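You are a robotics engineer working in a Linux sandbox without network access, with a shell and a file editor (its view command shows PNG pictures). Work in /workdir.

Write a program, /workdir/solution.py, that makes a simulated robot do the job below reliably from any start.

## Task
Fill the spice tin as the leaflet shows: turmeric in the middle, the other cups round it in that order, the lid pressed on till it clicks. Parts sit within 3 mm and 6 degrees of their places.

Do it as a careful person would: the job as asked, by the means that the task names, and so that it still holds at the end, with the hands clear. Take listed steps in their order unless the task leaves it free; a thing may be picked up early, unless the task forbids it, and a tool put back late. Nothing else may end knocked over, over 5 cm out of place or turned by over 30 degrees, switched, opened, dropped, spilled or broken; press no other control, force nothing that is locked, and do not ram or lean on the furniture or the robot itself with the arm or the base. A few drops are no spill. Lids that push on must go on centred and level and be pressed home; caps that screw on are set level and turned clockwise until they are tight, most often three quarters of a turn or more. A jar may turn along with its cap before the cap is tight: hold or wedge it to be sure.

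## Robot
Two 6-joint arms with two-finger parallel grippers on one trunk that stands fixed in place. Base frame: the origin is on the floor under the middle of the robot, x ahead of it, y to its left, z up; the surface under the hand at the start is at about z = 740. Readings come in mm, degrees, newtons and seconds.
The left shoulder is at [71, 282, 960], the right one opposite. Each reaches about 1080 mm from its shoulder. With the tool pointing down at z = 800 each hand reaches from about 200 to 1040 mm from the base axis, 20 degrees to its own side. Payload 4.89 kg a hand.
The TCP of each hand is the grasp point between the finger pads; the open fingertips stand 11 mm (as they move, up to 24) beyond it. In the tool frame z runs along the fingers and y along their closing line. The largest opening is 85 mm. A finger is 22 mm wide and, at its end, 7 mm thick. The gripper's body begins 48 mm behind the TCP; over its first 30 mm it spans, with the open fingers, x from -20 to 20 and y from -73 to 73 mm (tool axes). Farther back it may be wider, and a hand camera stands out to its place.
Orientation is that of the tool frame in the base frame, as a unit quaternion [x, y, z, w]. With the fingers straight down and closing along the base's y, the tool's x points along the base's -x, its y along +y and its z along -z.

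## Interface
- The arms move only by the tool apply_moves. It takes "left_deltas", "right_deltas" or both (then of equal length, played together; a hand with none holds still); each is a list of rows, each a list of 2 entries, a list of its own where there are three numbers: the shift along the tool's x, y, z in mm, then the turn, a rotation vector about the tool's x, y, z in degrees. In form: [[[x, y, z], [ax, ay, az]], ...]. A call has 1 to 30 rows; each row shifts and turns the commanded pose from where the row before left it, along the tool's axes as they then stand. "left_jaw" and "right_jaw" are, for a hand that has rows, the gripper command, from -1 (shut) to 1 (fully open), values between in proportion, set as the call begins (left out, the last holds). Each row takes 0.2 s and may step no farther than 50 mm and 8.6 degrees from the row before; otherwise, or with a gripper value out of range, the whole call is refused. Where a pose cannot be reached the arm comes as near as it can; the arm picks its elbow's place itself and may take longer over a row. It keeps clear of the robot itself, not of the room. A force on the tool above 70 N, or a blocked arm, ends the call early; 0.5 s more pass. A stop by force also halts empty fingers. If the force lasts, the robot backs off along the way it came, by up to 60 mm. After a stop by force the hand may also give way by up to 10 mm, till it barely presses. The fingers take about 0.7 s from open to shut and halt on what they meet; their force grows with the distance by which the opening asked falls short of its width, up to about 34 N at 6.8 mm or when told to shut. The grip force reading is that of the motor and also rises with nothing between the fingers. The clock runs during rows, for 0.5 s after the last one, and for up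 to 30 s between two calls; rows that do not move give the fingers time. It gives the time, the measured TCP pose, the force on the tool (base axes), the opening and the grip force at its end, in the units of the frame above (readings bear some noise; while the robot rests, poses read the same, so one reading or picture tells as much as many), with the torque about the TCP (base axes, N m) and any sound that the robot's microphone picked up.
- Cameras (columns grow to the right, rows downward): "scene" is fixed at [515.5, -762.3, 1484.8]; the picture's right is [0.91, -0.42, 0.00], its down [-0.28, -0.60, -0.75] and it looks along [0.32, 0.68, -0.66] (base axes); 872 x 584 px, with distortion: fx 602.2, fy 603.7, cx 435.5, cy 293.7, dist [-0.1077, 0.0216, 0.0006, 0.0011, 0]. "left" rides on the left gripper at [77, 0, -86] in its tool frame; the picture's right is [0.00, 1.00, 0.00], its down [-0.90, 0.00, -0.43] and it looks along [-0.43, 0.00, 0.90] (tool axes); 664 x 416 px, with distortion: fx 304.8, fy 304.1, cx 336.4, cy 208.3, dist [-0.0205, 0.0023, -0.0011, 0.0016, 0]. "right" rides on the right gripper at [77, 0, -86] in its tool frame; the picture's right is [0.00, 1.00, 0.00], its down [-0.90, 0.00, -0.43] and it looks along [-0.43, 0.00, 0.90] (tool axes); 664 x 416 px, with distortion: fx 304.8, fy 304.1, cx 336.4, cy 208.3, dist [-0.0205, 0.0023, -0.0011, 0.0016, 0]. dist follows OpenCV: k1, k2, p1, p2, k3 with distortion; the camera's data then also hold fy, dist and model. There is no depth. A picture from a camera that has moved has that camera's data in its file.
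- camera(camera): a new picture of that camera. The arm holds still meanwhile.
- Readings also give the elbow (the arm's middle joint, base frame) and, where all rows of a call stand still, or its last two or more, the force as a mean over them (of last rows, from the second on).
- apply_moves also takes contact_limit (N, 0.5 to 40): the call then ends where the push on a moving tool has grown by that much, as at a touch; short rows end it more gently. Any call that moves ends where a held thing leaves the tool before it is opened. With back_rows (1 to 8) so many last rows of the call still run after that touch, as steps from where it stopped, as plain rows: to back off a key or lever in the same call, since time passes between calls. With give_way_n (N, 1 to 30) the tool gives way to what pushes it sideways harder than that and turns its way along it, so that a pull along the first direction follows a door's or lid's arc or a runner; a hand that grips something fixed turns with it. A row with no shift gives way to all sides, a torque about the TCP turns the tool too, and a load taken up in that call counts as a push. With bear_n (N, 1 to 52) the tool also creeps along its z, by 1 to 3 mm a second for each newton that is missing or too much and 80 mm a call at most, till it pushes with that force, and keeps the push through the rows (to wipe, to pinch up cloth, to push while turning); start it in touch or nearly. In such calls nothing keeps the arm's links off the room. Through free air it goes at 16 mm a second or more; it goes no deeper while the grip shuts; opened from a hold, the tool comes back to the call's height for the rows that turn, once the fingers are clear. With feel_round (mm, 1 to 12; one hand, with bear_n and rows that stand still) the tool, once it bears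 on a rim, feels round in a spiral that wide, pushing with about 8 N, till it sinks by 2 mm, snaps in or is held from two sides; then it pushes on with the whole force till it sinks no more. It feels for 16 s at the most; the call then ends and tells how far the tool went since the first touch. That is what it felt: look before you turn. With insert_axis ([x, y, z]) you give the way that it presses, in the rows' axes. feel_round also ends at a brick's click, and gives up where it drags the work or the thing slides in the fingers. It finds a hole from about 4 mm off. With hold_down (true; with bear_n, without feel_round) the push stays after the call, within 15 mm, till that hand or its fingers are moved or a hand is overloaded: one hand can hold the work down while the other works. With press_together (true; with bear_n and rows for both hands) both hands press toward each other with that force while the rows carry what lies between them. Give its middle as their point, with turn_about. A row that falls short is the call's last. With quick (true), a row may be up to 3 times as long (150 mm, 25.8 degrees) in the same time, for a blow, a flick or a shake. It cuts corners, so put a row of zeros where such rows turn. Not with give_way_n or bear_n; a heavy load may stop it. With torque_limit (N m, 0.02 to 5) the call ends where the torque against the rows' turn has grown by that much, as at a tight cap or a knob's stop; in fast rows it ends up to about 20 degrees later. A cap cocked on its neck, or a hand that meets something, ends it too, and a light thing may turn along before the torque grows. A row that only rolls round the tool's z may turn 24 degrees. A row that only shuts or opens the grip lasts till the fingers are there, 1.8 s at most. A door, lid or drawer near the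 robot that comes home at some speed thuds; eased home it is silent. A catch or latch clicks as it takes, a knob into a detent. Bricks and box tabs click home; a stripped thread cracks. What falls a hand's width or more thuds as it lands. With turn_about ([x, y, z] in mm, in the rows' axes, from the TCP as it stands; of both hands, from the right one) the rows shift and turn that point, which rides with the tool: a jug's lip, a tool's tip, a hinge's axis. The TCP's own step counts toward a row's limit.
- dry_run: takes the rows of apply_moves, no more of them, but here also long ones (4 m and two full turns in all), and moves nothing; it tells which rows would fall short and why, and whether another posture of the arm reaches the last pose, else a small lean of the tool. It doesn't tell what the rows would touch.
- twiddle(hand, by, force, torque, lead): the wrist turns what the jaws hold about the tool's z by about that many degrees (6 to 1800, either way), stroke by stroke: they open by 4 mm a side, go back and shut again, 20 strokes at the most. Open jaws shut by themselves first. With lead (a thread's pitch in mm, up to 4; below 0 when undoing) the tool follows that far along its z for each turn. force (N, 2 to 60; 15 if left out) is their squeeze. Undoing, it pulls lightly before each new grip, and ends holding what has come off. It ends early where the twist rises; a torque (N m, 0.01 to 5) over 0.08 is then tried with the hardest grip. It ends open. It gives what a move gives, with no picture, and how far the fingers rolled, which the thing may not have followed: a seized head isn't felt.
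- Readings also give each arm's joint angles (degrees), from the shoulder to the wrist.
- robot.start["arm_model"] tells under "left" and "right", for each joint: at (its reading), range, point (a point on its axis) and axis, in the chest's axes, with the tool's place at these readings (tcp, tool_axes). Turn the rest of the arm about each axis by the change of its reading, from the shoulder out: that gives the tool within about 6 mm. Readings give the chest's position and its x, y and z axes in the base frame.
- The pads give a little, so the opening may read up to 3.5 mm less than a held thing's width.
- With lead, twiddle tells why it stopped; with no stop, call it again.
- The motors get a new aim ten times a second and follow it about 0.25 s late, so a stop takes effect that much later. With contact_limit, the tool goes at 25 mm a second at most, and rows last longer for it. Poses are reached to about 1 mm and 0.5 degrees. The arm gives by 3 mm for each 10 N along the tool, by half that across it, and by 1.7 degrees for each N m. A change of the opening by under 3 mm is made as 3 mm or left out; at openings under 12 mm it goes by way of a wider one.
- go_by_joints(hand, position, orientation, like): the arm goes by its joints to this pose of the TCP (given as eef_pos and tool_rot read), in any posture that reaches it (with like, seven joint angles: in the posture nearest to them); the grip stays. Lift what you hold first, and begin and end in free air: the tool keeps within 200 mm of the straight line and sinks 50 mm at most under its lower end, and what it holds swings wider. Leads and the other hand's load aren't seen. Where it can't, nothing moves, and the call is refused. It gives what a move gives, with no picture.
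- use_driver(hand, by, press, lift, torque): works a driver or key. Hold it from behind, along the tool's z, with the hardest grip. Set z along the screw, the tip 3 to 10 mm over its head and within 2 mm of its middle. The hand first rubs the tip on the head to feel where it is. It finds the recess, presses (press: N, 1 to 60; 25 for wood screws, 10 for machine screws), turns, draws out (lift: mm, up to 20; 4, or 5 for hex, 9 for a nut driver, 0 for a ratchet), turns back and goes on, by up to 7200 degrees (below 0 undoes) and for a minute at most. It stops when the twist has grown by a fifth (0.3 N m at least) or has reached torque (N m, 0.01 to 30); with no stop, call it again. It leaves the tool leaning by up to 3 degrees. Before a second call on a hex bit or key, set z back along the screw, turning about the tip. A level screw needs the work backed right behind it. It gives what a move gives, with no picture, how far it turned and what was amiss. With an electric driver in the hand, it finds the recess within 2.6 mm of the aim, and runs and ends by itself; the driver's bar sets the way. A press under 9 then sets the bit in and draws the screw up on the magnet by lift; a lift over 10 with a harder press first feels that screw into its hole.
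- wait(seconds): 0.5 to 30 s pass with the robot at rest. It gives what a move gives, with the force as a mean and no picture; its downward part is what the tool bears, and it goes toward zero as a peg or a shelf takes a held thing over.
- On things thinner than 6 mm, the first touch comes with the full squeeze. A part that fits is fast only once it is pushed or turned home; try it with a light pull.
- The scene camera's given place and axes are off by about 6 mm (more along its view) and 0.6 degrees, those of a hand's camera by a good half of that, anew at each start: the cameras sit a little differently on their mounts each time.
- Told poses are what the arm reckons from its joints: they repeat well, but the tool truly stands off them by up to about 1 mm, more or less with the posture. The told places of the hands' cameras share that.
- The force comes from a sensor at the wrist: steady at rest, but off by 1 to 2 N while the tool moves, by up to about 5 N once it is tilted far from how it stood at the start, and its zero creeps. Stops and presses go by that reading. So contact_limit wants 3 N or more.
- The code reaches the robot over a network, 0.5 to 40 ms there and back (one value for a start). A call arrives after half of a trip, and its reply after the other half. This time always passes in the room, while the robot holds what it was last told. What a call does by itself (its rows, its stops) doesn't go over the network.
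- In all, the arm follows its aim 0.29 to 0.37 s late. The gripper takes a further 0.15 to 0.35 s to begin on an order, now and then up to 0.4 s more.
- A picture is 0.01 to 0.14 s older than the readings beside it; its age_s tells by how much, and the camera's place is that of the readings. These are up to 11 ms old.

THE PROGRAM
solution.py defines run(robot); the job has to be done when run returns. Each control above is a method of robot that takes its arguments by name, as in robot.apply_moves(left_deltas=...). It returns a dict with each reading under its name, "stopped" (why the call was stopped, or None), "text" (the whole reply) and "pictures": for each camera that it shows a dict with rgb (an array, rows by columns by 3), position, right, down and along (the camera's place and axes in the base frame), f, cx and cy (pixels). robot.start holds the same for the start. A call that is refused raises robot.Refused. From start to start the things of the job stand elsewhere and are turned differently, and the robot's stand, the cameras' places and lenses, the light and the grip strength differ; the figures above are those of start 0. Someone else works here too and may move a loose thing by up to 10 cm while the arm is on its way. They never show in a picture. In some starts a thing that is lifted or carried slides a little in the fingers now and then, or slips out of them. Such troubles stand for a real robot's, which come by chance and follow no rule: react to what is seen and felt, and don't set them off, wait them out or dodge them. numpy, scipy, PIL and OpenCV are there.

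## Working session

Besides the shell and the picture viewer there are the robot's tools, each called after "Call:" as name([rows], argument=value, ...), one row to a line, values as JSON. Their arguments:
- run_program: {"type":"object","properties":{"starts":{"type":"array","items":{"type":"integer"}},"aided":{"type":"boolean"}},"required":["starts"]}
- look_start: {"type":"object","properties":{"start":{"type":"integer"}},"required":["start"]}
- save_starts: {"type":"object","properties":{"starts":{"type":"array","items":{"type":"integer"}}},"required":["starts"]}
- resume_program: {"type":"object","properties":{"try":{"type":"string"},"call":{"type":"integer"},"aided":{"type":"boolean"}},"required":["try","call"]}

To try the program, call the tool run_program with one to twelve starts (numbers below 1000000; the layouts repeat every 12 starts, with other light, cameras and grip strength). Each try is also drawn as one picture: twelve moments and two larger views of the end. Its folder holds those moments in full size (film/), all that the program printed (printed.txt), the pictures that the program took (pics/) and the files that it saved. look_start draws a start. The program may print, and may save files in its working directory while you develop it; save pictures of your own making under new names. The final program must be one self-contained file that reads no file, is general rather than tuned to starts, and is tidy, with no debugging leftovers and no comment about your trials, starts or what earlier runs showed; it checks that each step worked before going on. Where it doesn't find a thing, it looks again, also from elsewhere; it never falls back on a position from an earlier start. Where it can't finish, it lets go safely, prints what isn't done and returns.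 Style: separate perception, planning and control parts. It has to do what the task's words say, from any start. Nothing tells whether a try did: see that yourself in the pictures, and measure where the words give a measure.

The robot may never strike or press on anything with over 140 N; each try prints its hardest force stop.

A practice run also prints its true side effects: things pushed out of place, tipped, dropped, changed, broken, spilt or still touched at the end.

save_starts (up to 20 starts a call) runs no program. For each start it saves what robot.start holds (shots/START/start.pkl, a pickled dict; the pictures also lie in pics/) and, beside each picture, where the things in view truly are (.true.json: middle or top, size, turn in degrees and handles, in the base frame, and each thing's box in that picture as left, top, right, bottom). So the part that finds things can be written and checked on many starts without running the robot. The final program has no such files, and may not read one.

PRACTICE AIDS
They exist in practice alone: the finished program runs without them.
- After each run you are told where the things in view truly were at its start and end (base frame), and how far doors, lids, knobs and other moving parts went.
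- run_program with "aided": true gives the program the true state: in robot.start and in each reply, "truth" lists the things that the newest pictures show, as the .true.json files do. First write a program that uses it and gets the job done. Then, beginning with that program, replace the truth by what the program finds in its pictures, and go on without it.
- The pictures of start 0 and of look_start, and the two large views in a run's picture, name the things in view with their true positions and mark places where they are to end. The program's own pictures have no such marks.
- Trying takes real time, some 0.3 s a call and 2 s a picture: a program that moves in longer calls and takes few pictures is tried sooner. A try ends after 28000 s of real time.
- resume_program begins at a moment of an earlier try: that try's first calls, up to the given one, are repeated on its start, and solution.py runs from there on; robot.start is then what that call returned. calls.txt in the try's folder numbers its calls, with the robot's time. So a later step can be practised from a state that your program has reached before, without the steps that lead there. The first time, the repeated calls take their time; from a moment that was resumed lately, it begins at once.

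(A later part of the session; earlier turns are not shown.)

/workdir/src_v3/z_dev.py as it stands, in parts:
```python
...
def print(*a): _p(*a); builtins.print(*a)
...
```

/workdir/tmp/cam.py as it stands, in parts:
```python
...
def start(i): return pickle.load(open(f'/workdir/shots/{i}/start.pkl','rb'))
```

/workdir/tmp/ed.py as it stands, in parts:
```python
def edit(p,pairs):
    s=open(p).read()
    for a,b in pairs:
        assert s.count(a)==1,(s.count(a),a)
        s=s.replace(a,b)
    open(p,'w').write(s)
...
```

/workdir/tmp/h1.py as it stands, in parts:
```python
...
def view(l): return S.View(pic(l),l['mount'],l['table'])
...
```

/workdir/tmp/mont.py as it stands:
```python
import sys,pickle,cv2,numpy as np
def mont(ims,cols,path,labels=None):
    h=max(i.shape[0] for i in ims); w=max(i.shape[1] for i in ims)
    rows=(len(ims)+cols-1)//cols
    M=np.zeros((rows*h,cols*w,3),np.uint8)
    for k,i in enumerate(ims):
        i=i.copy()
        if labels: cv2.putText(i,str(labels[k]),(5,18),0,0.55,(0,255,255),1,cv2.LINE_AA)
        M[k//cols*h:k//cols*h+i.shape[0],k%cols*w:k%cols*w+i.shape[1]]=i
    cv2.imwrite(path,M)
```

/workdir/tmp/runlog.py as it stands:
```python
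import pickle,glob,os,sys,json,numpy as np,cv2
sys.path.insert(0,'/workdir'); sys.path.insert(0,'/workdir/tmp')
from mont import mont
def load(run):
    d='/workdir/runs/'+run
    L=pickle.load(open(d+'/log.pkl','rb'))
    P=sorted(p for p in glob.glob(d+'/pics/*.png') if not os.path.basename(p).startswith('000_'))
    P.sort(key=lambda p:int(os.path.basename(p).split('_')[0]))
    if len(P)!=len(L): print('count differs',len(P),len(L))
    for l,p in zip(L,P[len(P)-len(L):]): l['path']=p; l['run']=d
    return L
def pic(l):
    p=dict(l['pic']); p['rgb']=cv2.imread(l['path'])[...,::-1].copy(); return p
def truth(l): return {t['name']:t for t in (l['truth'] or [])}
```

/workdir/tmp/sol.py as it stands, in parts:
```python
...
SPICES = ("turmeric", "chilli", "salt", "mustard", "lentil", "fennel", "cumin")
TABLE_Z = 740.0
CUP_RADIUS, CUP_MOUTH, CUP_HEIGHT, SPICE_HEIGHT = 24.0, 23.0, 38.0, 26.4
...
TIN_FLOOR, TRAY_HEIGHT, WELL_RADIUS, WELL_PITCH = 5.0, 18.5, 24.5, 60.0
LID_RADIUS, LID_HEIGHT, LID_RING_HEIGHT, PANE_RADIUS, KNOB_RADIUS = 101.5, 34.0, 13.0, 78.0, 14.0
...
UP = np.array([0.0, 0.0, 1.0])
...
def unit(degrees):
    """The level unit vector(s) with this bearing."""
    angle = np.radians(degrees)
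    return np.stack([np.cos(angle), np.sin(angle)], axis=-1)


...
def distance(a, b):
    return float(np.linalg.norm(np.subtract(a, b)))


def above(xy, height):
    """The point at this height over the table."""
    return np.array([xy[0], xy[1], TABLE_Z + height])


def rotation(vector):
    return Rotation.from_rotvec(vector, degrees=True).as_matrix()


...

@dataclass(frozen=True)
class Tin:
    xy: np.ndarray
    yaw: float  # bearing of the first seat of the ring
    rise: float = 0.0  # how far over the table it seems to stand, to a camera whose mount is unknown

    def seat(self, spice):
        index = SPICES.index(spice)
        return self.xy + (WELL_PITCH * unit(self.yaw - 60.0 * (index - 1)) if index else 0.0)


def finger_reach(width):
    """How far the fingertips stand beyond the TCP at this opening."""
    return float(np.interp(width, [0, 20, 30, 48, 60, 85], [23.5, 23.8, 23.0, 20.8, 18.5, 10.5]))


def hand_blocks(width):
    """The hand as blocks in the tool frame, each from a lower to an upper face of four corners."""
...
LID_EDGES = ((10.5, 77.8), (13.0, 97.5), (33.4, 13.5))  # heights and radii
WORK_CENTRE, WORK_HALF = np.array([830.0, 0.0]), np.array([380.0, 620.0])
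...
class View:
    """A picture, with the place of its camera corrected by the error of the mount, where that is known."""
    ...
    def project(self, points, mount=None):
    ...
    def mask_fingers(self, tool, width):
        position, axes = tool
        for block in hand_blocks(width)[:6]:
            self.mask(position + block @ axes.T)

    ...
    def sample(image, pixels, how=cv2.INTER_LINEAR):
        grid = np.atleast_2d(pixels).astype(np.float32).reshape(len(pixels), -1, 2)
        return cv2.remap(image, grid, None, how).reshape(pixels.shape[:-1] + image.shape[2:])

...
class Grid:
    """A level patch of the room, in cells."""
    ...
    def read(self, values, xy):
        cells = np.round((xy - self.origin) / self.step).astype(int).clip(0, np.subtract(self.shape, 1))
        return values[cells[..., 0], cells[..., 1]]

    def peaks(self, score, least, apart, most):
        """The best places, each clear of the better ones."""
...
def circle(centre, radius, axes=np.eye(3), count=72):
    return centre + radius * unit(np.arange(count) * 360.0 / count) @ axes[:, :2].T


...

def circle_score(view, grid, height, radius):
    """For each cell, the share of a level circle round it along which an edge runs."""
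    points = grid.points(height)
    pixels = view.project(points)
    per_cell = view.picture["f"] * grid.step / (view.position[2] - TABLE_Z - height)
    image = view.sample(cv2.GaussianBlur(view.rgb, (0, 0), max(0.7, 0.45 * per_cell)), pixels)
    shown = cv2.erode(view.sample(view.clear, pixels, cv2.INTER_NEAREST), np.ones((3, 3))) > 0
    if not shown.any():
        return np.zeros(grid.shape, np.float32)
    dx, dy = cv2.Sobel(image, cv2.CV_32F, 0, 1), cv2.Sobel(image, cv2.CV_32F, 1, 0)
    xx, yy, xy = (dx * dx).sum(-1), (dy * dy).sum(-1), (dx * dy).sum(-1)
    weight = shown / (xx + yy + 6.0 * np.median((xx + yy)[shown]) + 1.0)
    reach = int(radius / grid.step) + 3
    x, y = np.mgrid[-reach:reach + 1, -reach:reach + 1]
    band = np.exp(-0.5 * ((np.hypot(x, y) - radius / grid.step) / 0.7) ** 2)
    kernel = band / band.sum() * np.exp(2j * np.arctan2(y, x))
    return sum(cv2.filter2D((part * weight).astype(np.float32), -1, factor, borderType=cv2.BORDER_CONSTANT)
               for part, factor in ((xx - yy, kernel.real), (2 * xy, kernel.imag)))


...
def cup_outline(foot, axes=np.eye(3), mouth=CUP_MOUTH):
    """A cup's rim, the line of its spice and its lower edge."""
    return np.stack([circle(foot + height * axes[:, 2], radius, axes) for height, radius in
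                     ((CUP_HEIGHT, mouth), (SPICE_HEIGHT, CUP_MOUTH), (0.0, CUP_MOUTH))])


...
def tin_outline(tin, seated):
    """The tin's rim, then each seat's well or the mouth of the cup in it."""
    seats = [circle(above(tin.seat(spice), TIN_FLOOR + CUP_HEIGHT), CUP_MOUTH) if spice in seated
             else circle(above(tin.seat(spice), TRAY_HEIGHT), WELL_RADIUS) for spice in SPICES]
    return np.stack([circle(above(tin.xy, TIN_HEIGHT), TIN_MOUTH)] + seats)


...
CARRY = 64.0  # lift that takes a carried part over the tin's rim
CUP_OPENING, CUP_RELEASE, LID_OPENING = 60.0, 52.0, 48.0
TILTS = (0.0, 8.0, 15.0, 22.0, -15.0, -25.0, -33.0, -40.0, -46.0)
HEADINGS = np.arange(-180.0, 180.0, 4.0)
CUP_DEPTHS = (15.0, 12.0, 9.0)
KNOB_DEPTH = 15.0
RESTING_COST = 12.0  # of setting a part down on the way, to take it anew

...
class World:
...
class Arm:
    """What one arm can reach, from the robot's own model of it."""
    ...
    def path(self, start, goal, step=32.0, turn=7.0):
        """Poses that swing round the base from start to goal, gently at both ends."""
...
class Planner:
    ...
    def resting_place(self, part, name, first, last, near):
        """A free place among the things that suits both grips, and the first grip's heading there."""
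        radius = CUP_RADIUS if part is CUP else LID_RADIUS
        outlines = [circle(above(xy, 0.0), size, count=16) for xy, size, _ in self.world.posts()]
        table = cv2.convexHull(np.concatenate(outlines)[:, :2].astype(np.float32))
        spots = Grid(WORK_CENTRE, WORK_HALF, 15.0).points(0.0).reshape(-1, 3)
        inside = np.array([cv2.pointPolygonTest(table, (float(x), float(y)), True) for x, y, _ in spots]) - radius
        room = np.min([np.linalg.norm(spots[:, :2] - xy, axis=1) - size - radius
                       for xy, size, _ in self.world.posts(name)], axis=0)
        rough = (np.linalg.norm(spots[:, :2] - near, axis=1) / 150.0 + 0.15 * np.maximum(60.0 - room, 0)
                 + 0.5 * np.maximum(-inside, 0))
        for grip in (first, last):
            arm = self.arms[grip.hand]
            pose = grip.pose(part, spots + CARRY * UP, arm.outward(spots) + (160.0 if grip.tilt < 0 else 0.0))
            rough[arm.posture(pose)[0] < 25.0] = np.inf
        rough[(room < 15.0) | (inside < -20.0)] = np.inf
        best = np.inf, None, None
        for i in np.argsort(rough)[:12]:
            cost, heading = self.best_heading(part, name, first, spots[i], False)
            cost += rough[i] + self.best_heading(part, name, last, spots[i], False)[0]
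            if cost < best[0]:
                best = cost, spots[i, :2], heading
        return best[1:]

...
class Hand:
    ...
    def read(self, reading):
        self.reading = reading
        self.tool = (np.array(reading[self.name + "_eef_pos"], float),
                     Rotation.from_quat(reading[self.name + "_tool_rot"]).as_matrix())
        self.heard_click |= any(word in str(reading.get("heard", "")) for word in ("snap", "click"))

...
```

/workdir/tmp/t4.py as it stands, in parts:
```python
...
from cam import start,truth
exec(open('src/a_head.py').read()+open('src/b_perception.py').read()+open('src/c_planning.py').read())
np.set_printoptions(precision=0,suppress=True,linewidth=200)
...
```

View /workdir/tmp/m.png

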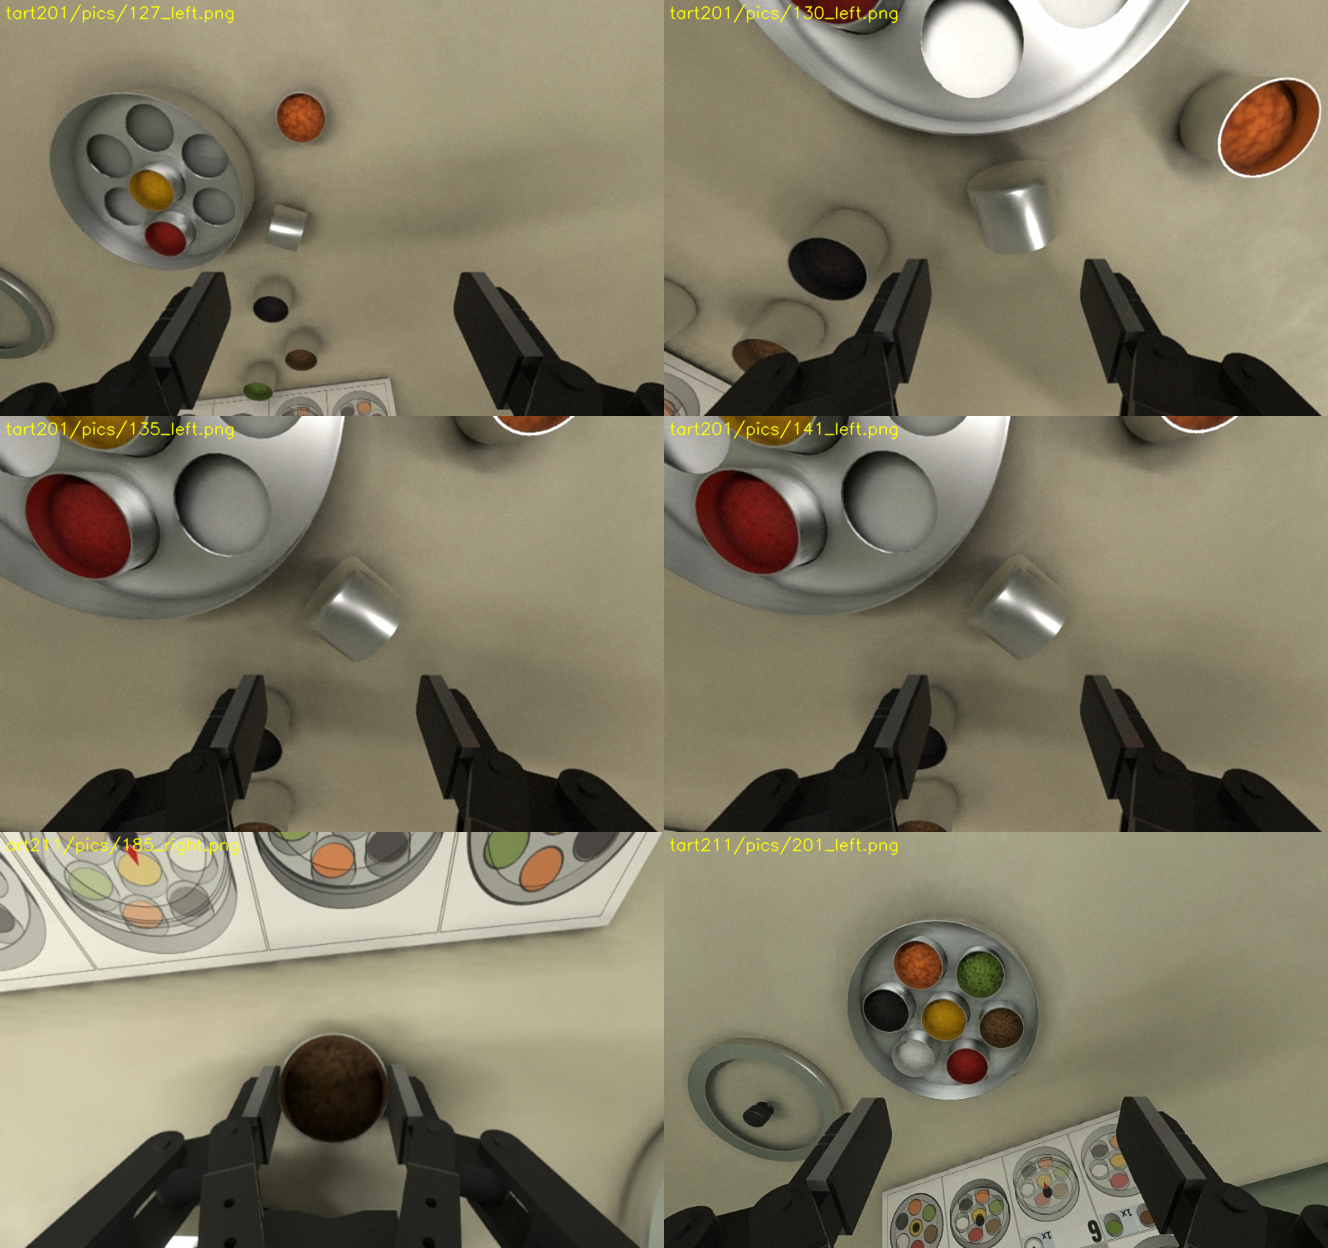

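```bash
cd /workdir && nproc && cat runs/013_start144/dev.txt | tail -8 | cut -c1-250; python3 - <<'E'
import sys; sys.path.insert(0,'tmp')
from runlog import *
np.set_printoptions(precision=1,suppress=True,linewidth=200)
for s in range(141,153):
    try: L=load('013_start%d'%s)
    except Exception as e: print(s,e); continue
    V=[l for l in L if 'views_round' in l['who']]
    for i in range(0,len(V),3):
        l=V[min(i+2,len(V)-1)]; T=truth(l); w=l['world']
        nm=[n for n in ("turmeric", "chilli", "salt", "mustard", "lentil", "fennel", "cumin") if n not in w['seated']][0]
        t=T.get(nm+' cup' if i==0 else 'spice tin lid')
        print(s,i,len(V),nm if i==0 else 'lid',t and {k:t[k] for k in t if k in('centre','tilt','yaw')},w['tin'][0])
print(t)
E
```

```text
2
   #126 fit_tin [898.06 -78.83   0.18  -0.  ] d[ 0.1  -0.04  0.01] sup 0.90/406 ([898.0, -80.0, 764.0], 0, -90.0)
#128 PLAN fennel [904.18 184.85] Transfer(grip=Grip(hand='left', tilt=8.0, depth=15.0), pick_heading=np.float64(-8.0), place_heading=np.float64(-68.0), rest=None)
   #134 fit_cup [905.86 186.55  23.05] d[-0.03 -0.38 -0.15] sup 0.87/111 
   #137 left [908.8, -13.0, 848.6] F[-0.4, 0.1, 0.2] w75.6 ['left hand out of reach, approached as far as the arm can: row 2 (row 2: joint 3 at its end (1 is at the shoulder); short by 13.0 mm and 0.0 degrees)']
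#140 PLAN lid [ 728.81 -352.29] Transfer(grip=Grip(hand='right', tilt=8.0, depth=15.0), pick_heading=np.float64(-4.0), place_heading=np.float64(12.0), rest=None)
   #143 fit_lid [ 726.84 -351.95] d[-0.48  0.34] sup 0.95/147 
   #147 fit_lid [ 727.44 -351.96] d[ 0.6  -0.01] sup 0.94/109 
   #148 right [724.4, -352.2, 847.0] F[0.9, -0.1, -0.3] w0.0 ['stopped in row 6 (right hand): the held thing left the tool; the commanded pose is now the measured one']
141 0 6 lentil {'centre': [642.0, 162.0, 775.0], 'yaw': 43.0, 'tilt': 86} [660.8 106.2]
141 3 6 lid {'centre': [717.0, -7.0, 787.0], 'yaw': 155.0, 'tilt': 17} [660.8 106.2]
142 0 6 chilli {'centre': [779.0, 111.0, 764.0], 'yaw': -107.0, 'tilt': 0} [838.8 113. ]
142 3 6 lid {'centre': [810.0, -57.0, 783.0], 'yaw': 145.0, 'tilt': 15} [838.8 113. ]
143 0 6 mustard {'centre': [785.0, 18.0, 768.0], 'yaw': -123.0, 'tilt': 44} [ 817.6 -102.2]
143 3 6 lid {'centre': [819.0, -291.0, 782.0], 'yaw': 68.0, 'tilt': 14} [ 817.6 -102.2]
145 0 6 salt {'centre': [801.0, 62.0, 779.0], 'yaw': 46.0, 'tilt': 0} [802.4   4.1]
145 3 6 lid {'centre': [842.0, -135.0, 785.0], 'yaw': -75.0, 'tilt': 16} [802.4   4.1]
146 0 6 salt {'centre': [921.0, 125.0, 759.0], 'yaw': -19.0, 'tilt': 180} [789.4 -45.1]
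146 3 6 lid {'centre': [741.0, -221.0, 782.0], 'yaw': 45.0, 'tilt': 15} [789.4 -45.1]
147 0 6 salt {'centre': [883.0, -9.0, 773.0], 'yaw': -113.0, 'tilt': 55} [855.1 -61.8]
147 3 6 lid {'centre': [791.0, -265.0, 757.0], 'yaw': -30.0, 'tilt': 0} [855.1 -61.8]
148 0 3 mustard {'centre': [836.0, 203.0, 759.0], 'yaw': 86.0, 'tilt': 0} [857.   83.8]
149 0 6 cumin {'centre': [788.0, 132.0, 759.0], 'yaw': -165.0, 'tilt': 0} [773.5   4.5]
149 3 6 lid {'centre': [770.0, -170.0, 783.0], 'yaw': 178.0, 'tilt': 15} [773.5   4.5]
150 0 3 chilli {'centre': [981.0, 24.0, 759.0], 'yaw': -10.0, 'tilt': 0} [807.2 -47.5]
151 0 3 chilli {'centre': [773.0, 383.0, 759.0], 'yaw': -180.0, 'tilt': 0} [874.1  20.8]
152 0 6 turmeric {'centre': [742.0, 51.0, 764.0], 'yaw': 56.0, 'tilt': 90} [868.2 -38.6]
152 3 6 lid {'centre': [827.0, -162.0, 786.0], 'yaw': 140.0, 'tilt': 17} [868.2 -38.6]
{'name': 'spice tin lid', 'centre': [827.0, -162.0, 786.0], 'size': [203.0, 203.0, 34.0], 'yaw': 140.0, 'tilt': 17, 'foot_top_z': [731.0, 841.0]}
```

```bash
cd /workdir && python3 - <<'E'
import sys; sys.path.insert(0,'tmp')
from ed import *
edit('src/b_perception.py',[
('''def circle_score(view, grid, height, radius):
''','''def edge_slants(image, shown):
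    """For each pixel, the direction of the edge through it: cosine and sine of twice its normal's angle."""
    dx, dy = cv2.Sobel(image, cv2.CV_32F, 1, 0), cv2.Sobel(image, cv2.CV_32F, 0, 1)
    xx, yy, xy = (dx * dx).sum(-1), (dy * dy).sum(-1), (dx * dy).sum(-1)
    weight = shown / (xx + yy + 6.0 * np.median((xx + yy)[shown]) + 1.0)
    return ((xx - yy) * weight).astype(np.float32), (2 * xy * weight).astype(np.float32)


def circle_score(view, grid, height, radius):
'''),
('''    dx, dy = cv2.Sobel(image, cv2.CV_32F, 0, 1), cv2.Sobel(image, cv2.CV_32F, 1, 0)
    xx, yy, xy = (dx * dx).sum(-1), (dy * dy).sum(-1), (dx * dy).sum(-1)
    weight = shown / (xx + yy + 6.0 * np.median((xx + yy)[shown]) + 1.0)
    reach = int(radius / grid.step) + 3
    x, y = np.mgrid[-reach:reach + 1, -reach:reach + 1]
''','''    reach = int(radius / grid.step) + 3
    y, x = np.mgrid[-reach:reach + 1, -reach:reach + 1]
'''),
('''    return sum(cv2.filter2D((part * weight).astype(np.float32), -1, factor, borderType=cv2.BORDER_CONSTANT)
               for part, factor in ((xx - yy, kernel.real), (2 * xy, kernel.imag)))
''','''    return sum(cv2.filter2D(slant, -1, factor, borderType=cv2.BORDER_CONSTANT)
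               for slant, factor in zip(edge_slants(image, shown), (kernel.real, kernel.imag)))
'''),
])
E
cat > src/b2_strays.py <<'E'
def edge_forms(view, points, cell):
    """For each point, the quadratic form that tells how well a direction there runs along an edge."""
    per_cell = view.picture["f"] * cell / distance(view.position, points.mean(axis=(0, 1, 2)))
    slants = edge_slants(cv2.GaussianBlur(view.rgb, (0, 0), max(0.7, 0.45 * per_cell)), view.clear > 0)
    pixels = view.project(points)
    straight, skew = (view.sample(slant, pixels).reshape(-1, 1, 1) for slant in slants)
    ray = (points - view.position).reshape(-1, 3)
    u, v = (axis - np.outer(ray @ axis / (ray @ view.axes[2]), view.axes[2]) for axis in view.axes[:2])
    u, v = ((w / np.linalg.norm(w, axis=1, keepdims=True)).astype(np.float32)[:, None] for w in (u, v))
    return straight * (v.swapaxes(1, 2) * v - u.swapaxes(1, 2) * u) - 2 * skew * u.swapaxes(1, 2) * v


def leaning(vector):
    """The axes of a part that is tipped by this level rotation vector."""
    return rotation([*vector, 0.0])


def tips(most, step):
    """Level rotation vectors up to so many degrees, evenly spread."""
    yield np.zeros(2)
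    for lean in np.arange(step, most + 1.0, step):
        count = round(360.0 * np.sin(np.radians(lean)) / step)
        yield from lean * unit(np.arange(count) * 360.0 / count)


def guess_strays(views, grid, height, edges, leans):
    """For each lean, the best place for the middle of a part with these edges, as (score, middle and lean)."""
    points = np.stack([grid.points(level) for level in np.arange(-8.0, 100.0, grid.step)], axis=2)
    forms = sum(edge_forms(view, points, grid.step) for view in views).reshape(-1, 9).T.copy()
    shape, turns = np.array(points.shape[:3]), np.arange(0.0, 360.0, 15.0)
    for lean in leans:
        axes = leaning(lean)
        spokes, tangents = unit(turns) @ axes[:, :2].T, unit(turns[:12] + 90.0) @ axes[:, :2].T
        fields = ((tangents[:, :, None] * tangents[:, None]).reshape(-1, 9).astype(np.float32) @ forms).reshape(-1, *shape)
        offsets = np.round([((rise - height / 2) * axes[:, 2] + radius * spokes) / grid.step for rise, radius in edges]).astype(int)
        low = -offsets.min(axis=(0, 1)).clip(max=0)
        size = shape - low - offsets.max(axis=(0, 1)).clip(min=0)
        score = np.zeros(size, np.float32)
        for ring in offsets + low:
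            for k, (i, j, l) in enumerate(ring):
                score += fields[k % 12, i:i + size[0], j:j + size[1], l:l + size[2]]
        best = np.unravel_index(score.argmax(), size)
        yield score[best] / offsets[..., 0].size / len(views), np.append(points[tuple(best + low)], lean)
E
cat > build.sh <<'E'
#!/bin/bash
cd /workdir; (cat src/a_head.py src/b_perception.py; echo; cat src/b2_strays.py; echo; echo; cat src/c_planning.py src/d_control.py) > ${2:-solution.py}
[ "$1" = dev ] && cat src/z_dev.py >> ${2:-solution.py}
python3 -m py_compile ${2:-solution.py}
E
./build.sh plain tmp/sol.py
cat > tmp/s1.py <<'E'
import sys,time; sys.path.insert(0,'/workdir/tmp')
from runlog import *
from sol import *
np.set_printoptions(precision=1,suppress=True,linewidth=200)
def cases(prefixes=('013',)):
  for d in sorted(glob.glob('/workdir/runs/*')):
    r=os.path.basename(d)
    if not r.startswith(tuple(prefixes)) or not os.path.exists(d+'/log.pkl'): continue
    L=load(r)
    V=[l for l in L if 'views_round' in l['who']]
    for i in range(0,len(V)-2,3):
        ls=V[i:i+3]; w=ls[0]['world']; T={}
        for l in ls: T.update(truth(l))
        loose=[n for n in SPICES if n not in w['seated']]
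        nm=ls[0].get('name') or (loose[0] if i==0 else 'lid')
        t=T.get('spice tin lid' if nm=='lid' else nm+' cup')
        views=[]
        for l in ls:
            v=View(pic(l),l['mount'],l['table']); v.mask_fingers(l['tool'],l['width']); views.append(v)
        world=World(Tin(*w['tin']),w['lid'],dict(w['cups']),list(w['seated']))
        v=views[1]; d=rotation([-8,0,0])@np.array([0,0,1.]); ray=v.axes.T@np.array([0,0.13,1]); xy=(v.position+ray*(TABLE_Z-v.position[2])/ray[2])[:2]
        yield r,nm,t,views,world,xy,ls
def hide(view,curves):
    for c in curves: cv2.polylines(view.clear,[np.round(view.project(c)).astype(np.int32)],True,0,7)
if __name__=='__main__':
  for r,nm,t,views,world,xy,ls in cases():
    for v in views:
        hide(v,tin_outline(world.tin,world.seated)); hide(v,[circle(above(world.tin.seat(s),TIN_FLOOR+SPICE_HEIGHT),CUP_MOUTH) for s in world.seated])
        for s,c in world.cups.items():
            if s!=nm: hide(v,cup_outline(above(c,0)))
    t0=time.time()
    if nm=='lid': G=list(guess_strays(views,Grid(xy,260.,4.),LID_HEIGHT,LID_EDGES,tips(20,4)))
    else: G=list(guess_strays(views,Grid(xy,160.,2.),CUP_HEIGHT,((0,23),(38,23.2)),tips(90,10)))
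    G.sort(key=lambda g:-g[0])
    print(r,nm,t['centre'],t['tilt'],'xy',xy,'%.1fs'%(time.time()-t0))
    good=[g for g in G if distance(g[1][:3],t['centre'])<8]; bad=[g for g in G if distance(g[1][:3],t['centre'])>=8]
    for n,g in (('good',good),('bad',bad)):
        if g: print('    ',n,'%.2f'%g[0][0],g[0][1][:3]-t['centre'],'%.0f'%np.linalg.norm(g[0][1][3:]),len(g))
E
python3 tmp/s1.py
```

```text
013_start141 lentil [642.0, 162.0, 775.0] 86 xy [748.4  36.3] 8.1s
     good 0.21 [2.4 4.3 3. ] 40 10
     bad 0.28 [ 64.4  -7.7 -15. ] 10 214
013_start141 lid [717.0, -7.0, 787.0] 17 xy [767.1  14.9] 1.5s
     good 0.34 [ 2.1 -2.1 -3. ] 16 33
     bad 0.30 [-5.9 -2.1  5. ] 16 62
013_start142 chilli [779.0, 111.0, 764.0] 0 xy [952.8  78.4] 8.1s
     bad 0.34 [297.8 -72.6  34. ] 60 224
013_start142 lid [810.0, -57.0, 783.0] 15 xy [899.7 -18.9] 1.4s
     good 0.36 [-2.3  2.1  1. ] 16 47
     bad 0.30 [  1.7   2.1 -15. ] 8 48
013_start143 mustard [785.0, 18.0, 768.0] 44 xy [890.3 -52.5] 8.1s
     good 0.24 [-0.7  1.5  0. ] 40 17
     bad 0.25 [199.3   1.5  -6. ] 40 207
013_start143 lid [819.0, -291.0, 782.0] 14 xy [ 907.  -192.6] 1.6s
     good 0.47 [ 0.  -1.6 -2. ] 16 69
     bad 0.35 [  4.    6.4 -18. ] 16 26
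013_start145 salt [801.0, 62.0, 779.0] 0 xy [878.2 -27.1] 8.4s
     good 0.21 [ 1.2 -1.1 -1. ] 0 21
     bad 0.25 [-20.8   4.9  21. ] 30 203
013_start145 lid [842.0, -135.0, 785.0] 16 xy [895.1  -0.9] 1.4s
     good 0.41 [ 1.1 -1.9 -1. ] 16 53
     bad 0.28 [ 5.1 -1.9 -9. ] 12 42
013_start146 salt [921.0, 125.0, 759.0] 180 xy [887.  27.] 8.1s
     good 0.28 [ 2.  2. -5.] 0 25
     bad 0.30 [ 6.  2. -5.] 10 199
013_start146 lid [741.0, -221.0, 782.0] 15 xy [ 842.5 -119.3] 1.4s
     good 0.42 [ 1.5  1.7 -2. ] 12 66
     bad 0.40 [  1.5   1.7 -10. ] 16 29
013_start147 salt [883.0, -9.0, 773.0] 55 xy [938.7 -24.5] 8.6s
     good 0.22 [ 1.7 -1.5  3. ] 60 9
     bad 0.28 [181.7  14.5  27. ] 70 215
013_start147 lid [791.0, -265.0, 757.0] 0 xy [ 906.6 -153.2] 1.5s
     good 0.56 [-0.4 -0.2  3. ] 0 51
     bad 0.34 [-4.4 -0.2  7. ] 16 44
013_start148 mustard [836.0, 203.0, 759.0] 0 xy [932.1 105.9] 8.5s
     good 0.40 [-1.9  0.9 -1. ] 0 62
     bad 0.31 [-1.9 -9.1 -1. ] 20 162
013_start149 cumin [788.0, 132.0, 759.0] 0 xy [860.2  14.3] 8.2s
     good 0.40 [-1.8  2.3 -1. ] 0 109
     bad 0.31 [-3.8  0.3  9. ] 30 115
013_start149 lid [770.0, -170.0, 783.0] 15 xy [857.7 -87. ] 1.4s
     good 0.49 [-0.3 -1.  -3. ] 16 40
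     bad 0.37 [  3.7   3.  -11. ] 16 55
013_start150 chilli [981.0, 24.0, 759.0] 0 xy [846.9 -79.5] 8.6s
     good 0.24 [ 1.9  0.5 -1. ] 0 14
     bad 0.22 [-0.1 -7.5  5. ] 10 210
013_start151 chilli [773.0, 383.0, 759.0] 0 xy [947.6   8.9] 8.3s
     bad 0.26 [ 156.6 -464.1   21. ] 30 224
013_start152 turmeric [742.0, 51.0, 764.0] 90 xy [931.6  23.7] 8.3s
     bad 0.25 [317.6  -1.3  34. ] 70 224
013_start152 lid [827.0, -162.0, 786.0] 17 xy [942.6 -29.3] 1.4s
     good 0.30 [-0.4  0.7  2. ] 16 51
     bad 0.27 [  3.6   0.7 -10. ] 16 44
```

```bash
cd /workdir && cat > tmp/s2.py <<'E'
from s1 import *
ims=[];lab=[]
for r,nm,t,views,world,xy,ls in cases():
    if nm=='lid' or r[-3:] not in ('141','143','145','146','147','152'): continue
    for v in views:
        p=v.project(np.array(t['centre']))
        im=cv2.getRectSubPix(v.rgb[...,::-1].astype(np.uint8),(110,110),tuple(map(float,p)))
        ims.append(cv2.resize(im,None,fx=2,fy=2,interpolation=cv2.INTER_CUBIC)); lab.append(r[-3:]+nm)
mont(ims,6,'tmp/m.png',lab)
E
python3 tmp/s2.py
```

```text
(no output)
```

View /workdir/tmp/m.png

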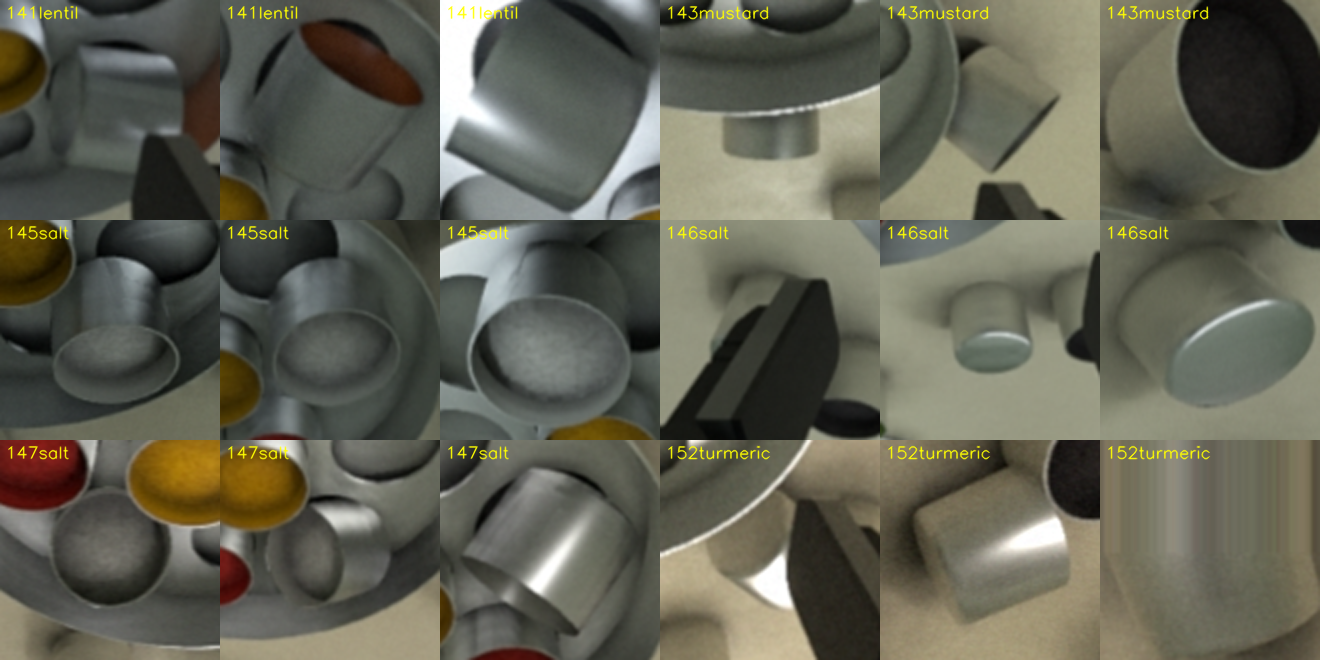

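```bash
cd /workdir && cat > tmp/s3.py <<'E'
from s1 import *
import json
def scenes(r):
    P=sorted(glob.glob('/workdir/runs/'+r+'/pics/*_scene.png')); out=[]
    for p in P:
        j=json.load(open(p[:-3]+'json')); j['rgb']=cv2.imread(p)[...,::-1].copy(); out.append((int(os.path.basename(p)[:3]),j))
    return out
if __name__=='__main__':
  ims=[];lab=[]
  for r,a,b in (('014_start201',None,122),('014_start211',178,193),('013_start141',-2,-1),('013_start143',-2,-1),('013_start146',-2,-1),('013_start147',-2,-1),('013_start152',-2,-1),('013_start145',-2,-1)):
    S=scenes(r); n=[s[0] for s in S]
    if b>0: b=n.index(b); a=b-1
    A,B=(View(S[k][1],np.zeros(6)) for k in (a,b))
    g=Grid(WORK_CENTRE,(300,450),2.)
    d=np.abs(np.log(A.smooth+20)-np.log(B.smooth+20)).mean(-1)
    s=A.sample(d,A.project(g.points(25.)))
    ims.append(cv2.applyColorMap(np.clip(s*800,0,255).astype(np.uint8),cv2.COLORMAP_INFERNO)); lab.append(r+' %.3f'%np.median(s))
  mont(ims,3,'tmp/m.png',lab)
E
python3 tmp/s3.py
```

```text
(no output)
```

View /workdir/tmp/m.png

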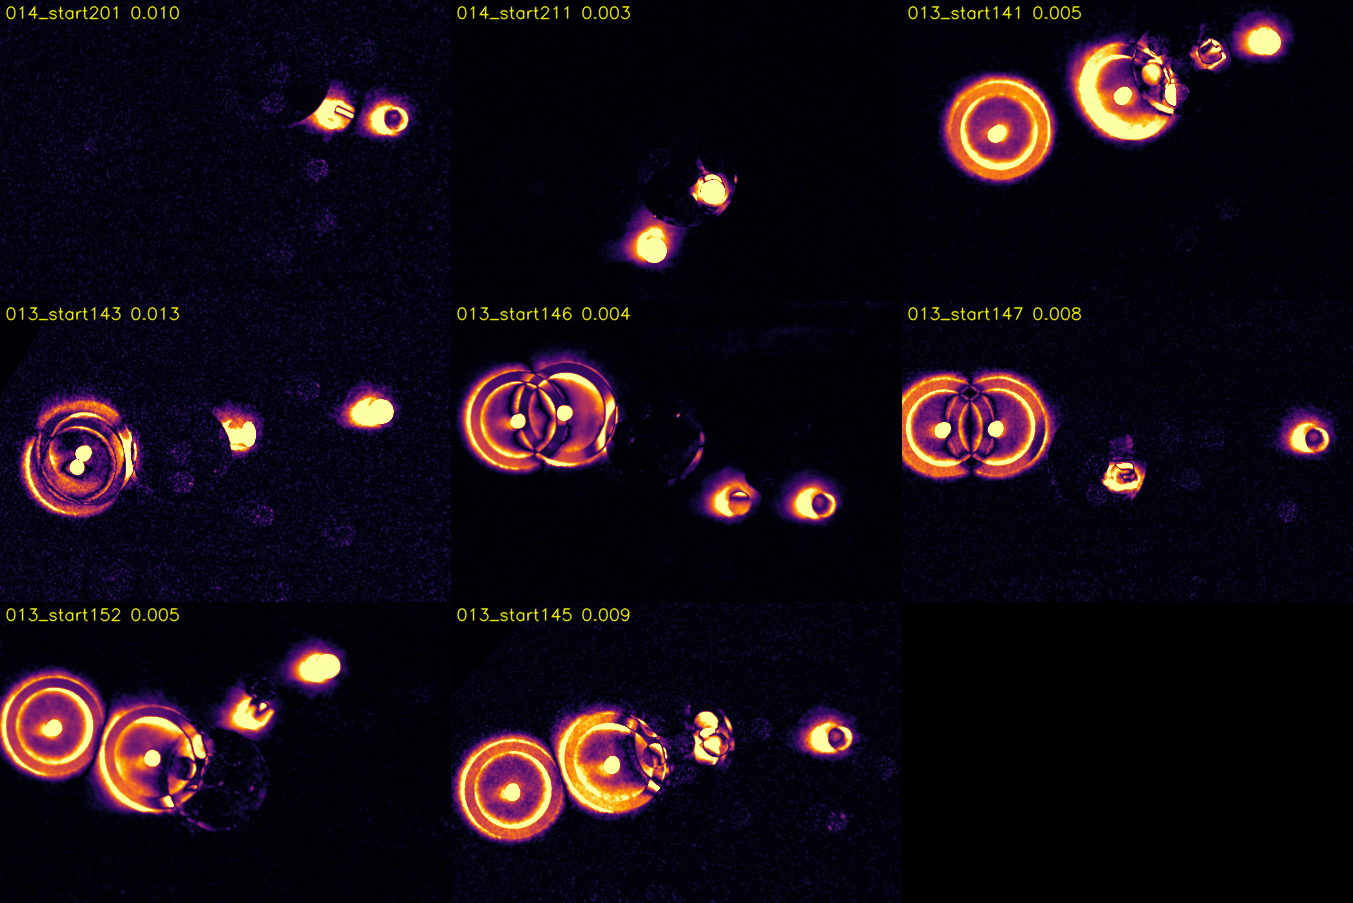

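```bash
cd /workdir && cat > src/b2_strays.py <<'E'
def changed_places(before, after):
    """Where two pictures of the scene camera differ, the plainest place first."""
    grid = Grid(WORK_CENTRE, WORK_HALF, 2.0)
    change = np.abs(np.log(after.smooth + 20.0) - np.log(before.smooth + 20.0)).mean(axis=-1)
    change = after.sample(change, after.project(grid.points(25.0)))
    return grid.peaks(cv2.GaussianBlur(change, (0, 0), 6.0), 0.07, 50.0, 3)


def normalised(vectors):
    return vectors / np.linalg.norm(vectors, axis=-1, keepdims=True)


def stray_outlines(part, middles, ups, eye):
    """For parts in these poses, the curves of their outlines and which of their points show from the eye."""
    ray = eye - middles
    side = normalised(np.cross(ups, ray))
    axes = np.stack([np.cross(side, ups), side, ups], axis=1)
    away, _, over = np.einsum("nij,nj->in", axes, ray)[..., None]
    ring = unit(np.linspace(0.0, 360.0, 17))
    edges = LID_EDGES if part is LID else CUP_EDGES
    curves = [np.column_stack([radius * ring, np.full(len(ring), rise - part.height / 2)]) for rise, radius in edges]
    seen = [True] * len(curves)
    if part is CUP:
        facing = away * ring[:, 0] > CUP_MOUTH
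        hidden = (CUP_HEIGHT - SPICE_HEIGHT) * away / np.maximum(over, 1.0)
        seen = [facing | (over > 20.0), ring[:, 0] < -hidden / (2 * CUP_MOUTH) - 0.1, facing | (over < -20.0)]
        front = CUP_RADIUS * np.minimum(CUP_RADIUS / away, 1.0)
        for sign in (-1.0, 1.0):
            flank = front, sign * np.sqrt(CUP_RADIUS ** 2 - front ** 2), np.linspace(-17.0, 17.0, len(ring))
            curves.append(np.stack(np.broadcast_arrays(*flank), axis=-1))
            seen.append(away > 1.5 * CUP_RADIUS)
    points = np.stack([middles[:, None] + curve @ axes for curve in curves], axis=1)
    return points, np.stack([np.broadcast_to(flags, (len(ups), len(ring))) for flags in seen], axis=1)


class OutlineScore:
    """Tells how much of a part's outline runs along edges in several views, for many poses at once."""

    def __init__(self, views, part, blur):
        self.views, self.part, self.slants = views, part, []
        for view in views:
            slants = np.dstack(edge_slants(cv2.GaussianBlur(view.rgb, (0, 0), blur), view.clear > 0))
            self.slants.append(slants - BANDPASS * cv2.GaussianBlur(slants, (0, 0), 4.0 * blur))

    def __call__(self, poses):
        return np.concatenate([self.batch(poses[first:first + 2000]) for first in range(0, len(poses), 2000)])

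    def batch(self, poses):
        total = length = 0.0
        for view, slants in zip(self.views, self.slants):
            points, seen = stray_outlines(self.part, poses[:, :3], poses[:, 3:], view.position)
            pixels = view.project(points)
            (dx, dy), (straight, skew) = (np.moveaxis(values, -1, 0) for values in
                                          (np.gradient(pixels, axis=2), view.sample(slants, pixels)))
            step, scale = np.hypot(dx, dy) + 1e-6, np.linalg.norm(poses[:, :3] - view.position, axis=1) / view.picture["f"]
            total += scale * (seen * (straight * (dy * dy - dx * dx) - 2 * skew * dx * dy) / step).sum(axis=(1, 2))
        return total / len(self.views)


BANDPASS = 0.0
CUP_EDGES = ((CUP_HEIGHT, 23.4), (SPICE_HEIGHT, CUP_MOUTH), (0.5, 23.3))


def find_stray(views, part, xy, count=60000):
    """A part that lies near this place in any pose: its middle, its axis and the score."""
    random = np.random.default_rng(0)
    middles = above(xy, 40.0) + random.uniform(-1.0, 1.0, (count, 3)) * (25.0, 25.0, 23.0)
    ups = normalised(random.normal(size=(count, 3)) + (0.0 if part is CUP else 6.0) * UP)
    poses, coarse, fine = np.hstack([middles, ups]), OutlineScore(views, part, 2.0), OutlineScore(views, part, 0.8)
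    scores = coarse(poses)
    for score, kept, step in ((coarse, 1000, 2.0), (coarse, 300, 1.5), (coarse, 100, 1.0), (fine, 100, 0.8), (fine, 30, 0.5), (fine, 10, 0.3)):
        poses = poses[np.argsort(-scores)[:kept]]
        changes = random.normal(size=(kept, 30, 6)) * step * np.repeat([1.0, 1.0 / (part.radius)], 3)
        changes[:, 0] = 0.0
        trials = poses[:, None] + changes
        if part is CUP:
            trials[:, 1] = poses * [1, 1, 1, -1, -1, -1]
        trials[..., 3:] = normalised(trials[..., 3:])
        scores = score(trials.reshape(-1, 6)).reshape(kept, -1)
        poses, scores = trials[np.arange(kept), scores.argmax(axis=1)], scores.max(axis=1)
    return poses[scores.argmax()], scores.max()
E
python3 - <<'E'
import sys; sys.path.insert(0,'/workdir/tmp')
from ed import *
s=open('/workdir/src/c_planning.py').read()
i=s.index('@dataclass(frozen=True)\nclass Part'); j=s.index('@dataclass(frozen=True)\nclass Grip')
s=s[:i]+s[j:]
s=s.replace('CUP_OPENING, CUP_RELEASE, LID_OPENING = 60.0, 52.0, 48.0\n','CUP_RELEASE = 52.0  # opening that lets go of a cup between its neighbours\n').replace('CUP_DEPTHS = (15.0, 12.0, 9.0)\nKNOB_DEPTH = 15.0\n','')
s=s.replace('''        radius = CUP_RADIUS if part is CUP else LID_RADIUS
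''','''        radius = part.radius
''')
open('/workdir/src/c_planning.py','w').write(s)
edit('/workdir/src/a_head.py',[('''@dataclass(frozen=True)
class Tin:''','''@dataclass(frozen=True)
class Part:
    """A round part that is carried."""
    name: str
    height: float
    radius: float
    width: float  # where the fingers meet it
    opening: float  # of the fingers as they come down round it
    depths: tuple  # how much of its height the pads may cover, the best first


CUP = Part("cup", CUP_HEIGHT, CUP_RADIUS, 2 * CUP_RADIUS, 60.0, (15.0, 12.0, 9.0))
LID = Part("lid", LID_HEIGHT, LID_RADIUS, 2 * KNOB_RADIUS, 48.0, (15.0,))


@dataclass(frozen=True)
class Tin:''')])
edit('/workdir/src/d_control.py',[('LID_OPENING','LID.opening')])
E
./build.sh plain tmp/sol.py
cat > tmp/s4.py <<'E'
from s1 import *
from s3 import scenes
import sol
sol.BANDPASS=float(sys.argv[1])
rng=np.random.default_rng(1)
for r,nm,t,views,world,xy,ls in cases(sys.argv[2:]):
    if not t or distance(xy,t['centre'][:2])>260: continue
    for v in views:
        hide(v,tin_outline(world.tin,world.seated)); hide(v,[circle(above(world.tin.seat(s),TIN_FLOOR+SPICE_HEIGHT),CUP_MOUTH) for s in world.seated])
        for s,c in world.cups.items():
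            if s!=nm: hide(v,cup_outline(above(c,0)))
    t0=time.time()
    p,s=find_stray(views,LID if nm=='lid' else CUP,np.array(t['centre'][:2])+rng.uniform(-12,12,2))
    print(r[-3:],nm,t['tilt'],'| %.0f'%np.degrees(np.arccos(p[5])),p[:3]-t['centre'],'%.0f'%s,'%.1fs'%(time.time()-t0),flush=True)
E
cd tmp; (python3 s4.py 0 013 > o1.txt & python3 s4.py 0.8 013 > o2.txt; wait); paste o1.txt o2.txt
```

```text
141 lentil 86 | 84 [-0.5  0.2 -0.3] 130 2.7s	141 lentil 86 | 95 [-0.8  0.9  0.1] 73 2.8s
141 lid 17 | 17 [ 0.5 -0.9 -1.4] 700 1.8s	141 lid 17 | 17 [ 0.7 -0.8 -1. ] 359 1.9s
142 chilli 0 | 5 [-0.8  2.4 -0. ] 162 2.7s	142 chilli 0 | 3 [-0.9  2.1  0. ] 79 2.6s
142 lid 15 | 15 [ 0.3  0.1 -0.6] 708 1.7s	142 lid 15 | 16 [ 0.9  0.3 -0.7] 396 1.6s
143 mustard 44 | 44 [ 0.2  0.4 -1.4] 179 2.7s	143 mustard 44 | 43 [-0.   0.4 -1.1] 97 2.7s
143 lid 14 | 15 [ 0.5 -0.1 -0.5] 712 1.7s	143 lid 14 | 15 [0.4 0.  0.1] 398 1.6s
145 salt 0 | 4 [ 0.7  1.5 -0.7] 144 2.7s	145 salt 0 | 5 [ 0.6  1.4 -0.2] 74 2.8s
145 lid 16 | 17 [ 0.6 -0.6 -0.2] 682 1.9s	145 lid 16 | 17 [ 0.8 -0.6 -0.2] 380 1.9s
146 salt 180 | 174 [ 7.1  0.7 -6. ] 166 2.8s	146 salt 180 | 178 [-1.  -0.9 -1. ] 82 3.0s
146 lid 15 | 16 [-0.5 -0.4 -0.2] 841 1.8s	146 lid 15 | 16 [-0.4 -0.4 -0.1] 452 1.8s
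147 salt 55 | 55 [ 0.7 -0.8  0.7] 116 2.8s	147 salt 55 | 55 [ 0.3 -1.1  1.1] 70 2.9s
147 lid 0 | 0 [-0.2 -0.1 -0.1] 905 1.8s	147 lid 0 | 1 [-0.3  0.  -0.1] 479 1.5s
148 mustard 0 | 3 [-1.   0.5  0.3] 189 2.8s	148 mustard 0 | 177 [-0.8  0.5  1.4] 85 2.7s
149 cumin 0 | 2 [-0.4  0.1  1.1] 197 2.9s	149 cumin 0 | 179 [-1.9  1.3  1.8] 89 3.0s
149 lid 15 | 15 [-0.1 -0.7 -0.2] 817 1.6s	149 lid 15 | 15 [-0.1 -0.4 -0.4] 448 1.8s
150 chilli 0 | 1 [ 3.   3.1 -1.6] 186 2.8s	150 chilli 0 | 1 [ 4.7  4.  -2.7] 95 3.1s
152 turmeric 90 | 90 [ 0.5  0.6 -2.2] 107 2.7s	152 turmeric 90 | 90 [ 0.6  0.7 -1.5] 64 2.7s
152 lid 17 | 17 [-0.4 -1.3 -0.4] 587 1.8s	152 lid 17 | 17 [-0.3 -1.5 -0.1] 312 1.7s
```

```bash
cd /workdir; python3 - <<'E'
import sys,pickle; sys.path.insert(0,'tmp')
from sol import *
np.set_printoptions(precision=1,suppress=True,linewidth=200)
s=pickle.load(open('shots/0/start.pkl','rb'))
for h in ('left','right'):
    a=Arm(s,h); print(vars(a)); m=s['arm_model'][h]
    for i in range(7): print(m['at'][i],m['range'][i],np.array(m['point'][i]),np.array(m['axis'][i]))
    print(m['tcp'])
E
```

```text
{'base': array([ 60. , 420.2, 959.9]), 'span': np.float64(817.0742747720863), 'offset': np.float64(-134.0173), 'wrist': np.float64(99.99698000000004), 'length': np.float64(242.02814), 'roll_range': np.float64(175.0)}
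-4.56 [-170.0, 170.0] [ 60. 420.   0.] [ 0.  0. -1.]
10.52 [-95.0, 112.0] [ 71.  282.4   0. ] [-0.1  1.   0. ]
0.0 [0.0, 0.0] [ 71.  282.4   0. ] [0. 0. 0.]
86.6 [2.0, 164.0] [137.9 419.2 417.9] [-0.1  1.   0. ]
97.14 [-66.0, 273.0] [525.7 450.1 369.2] [ 0.1 -1.   0. ]
90.06 [-170.0, 170.0] [535.8 323.5 369.2] [1.  0.1 0. ]
-4.63 [-175.0, 175.0] [635.5 331.5 269.3] [-0. -0.  1.]
[635.5, 331.7, 127.2]
{'base': array([  60. , -419.8,  959.9]), 'span': np.float64(816.9121885988917), 'offset': np.float64(134.02485000000001), 'wrist': np.float64(99.92535000000002), 'length': np.float64(242.01624), 'roll_range': np.float64(175.0)}
12.43 [-170.0, 170.0] [  60. -420.    0.] [0. 0. 1.]
3.67 [-95.0, 112.0] [  30.3 -285.2    0. ] [-0.2  1.   0. ]
0.0 [0.0, 0.0] [  30.3 -285.2    0. ] [0. 0. 0.]
97.37 [2.0, 164.0] [  85.1 -407.3  424.1] [-0.2  1.   0. ]
101.05 [-66.0, 273.0] [ 460.8 -324.5  349. ] [ 0.2 -1.   0. ]
89.98 [-170.0, 170.0] [ 433.5 -200.4  349. ] [-1.  -0.2 -0. ]
12.43 [-175.0, 175.0] [ 531.1 -178.9  249. ] [ 0.  0. -1.]
[531.1, -178.8, 107.0]
```

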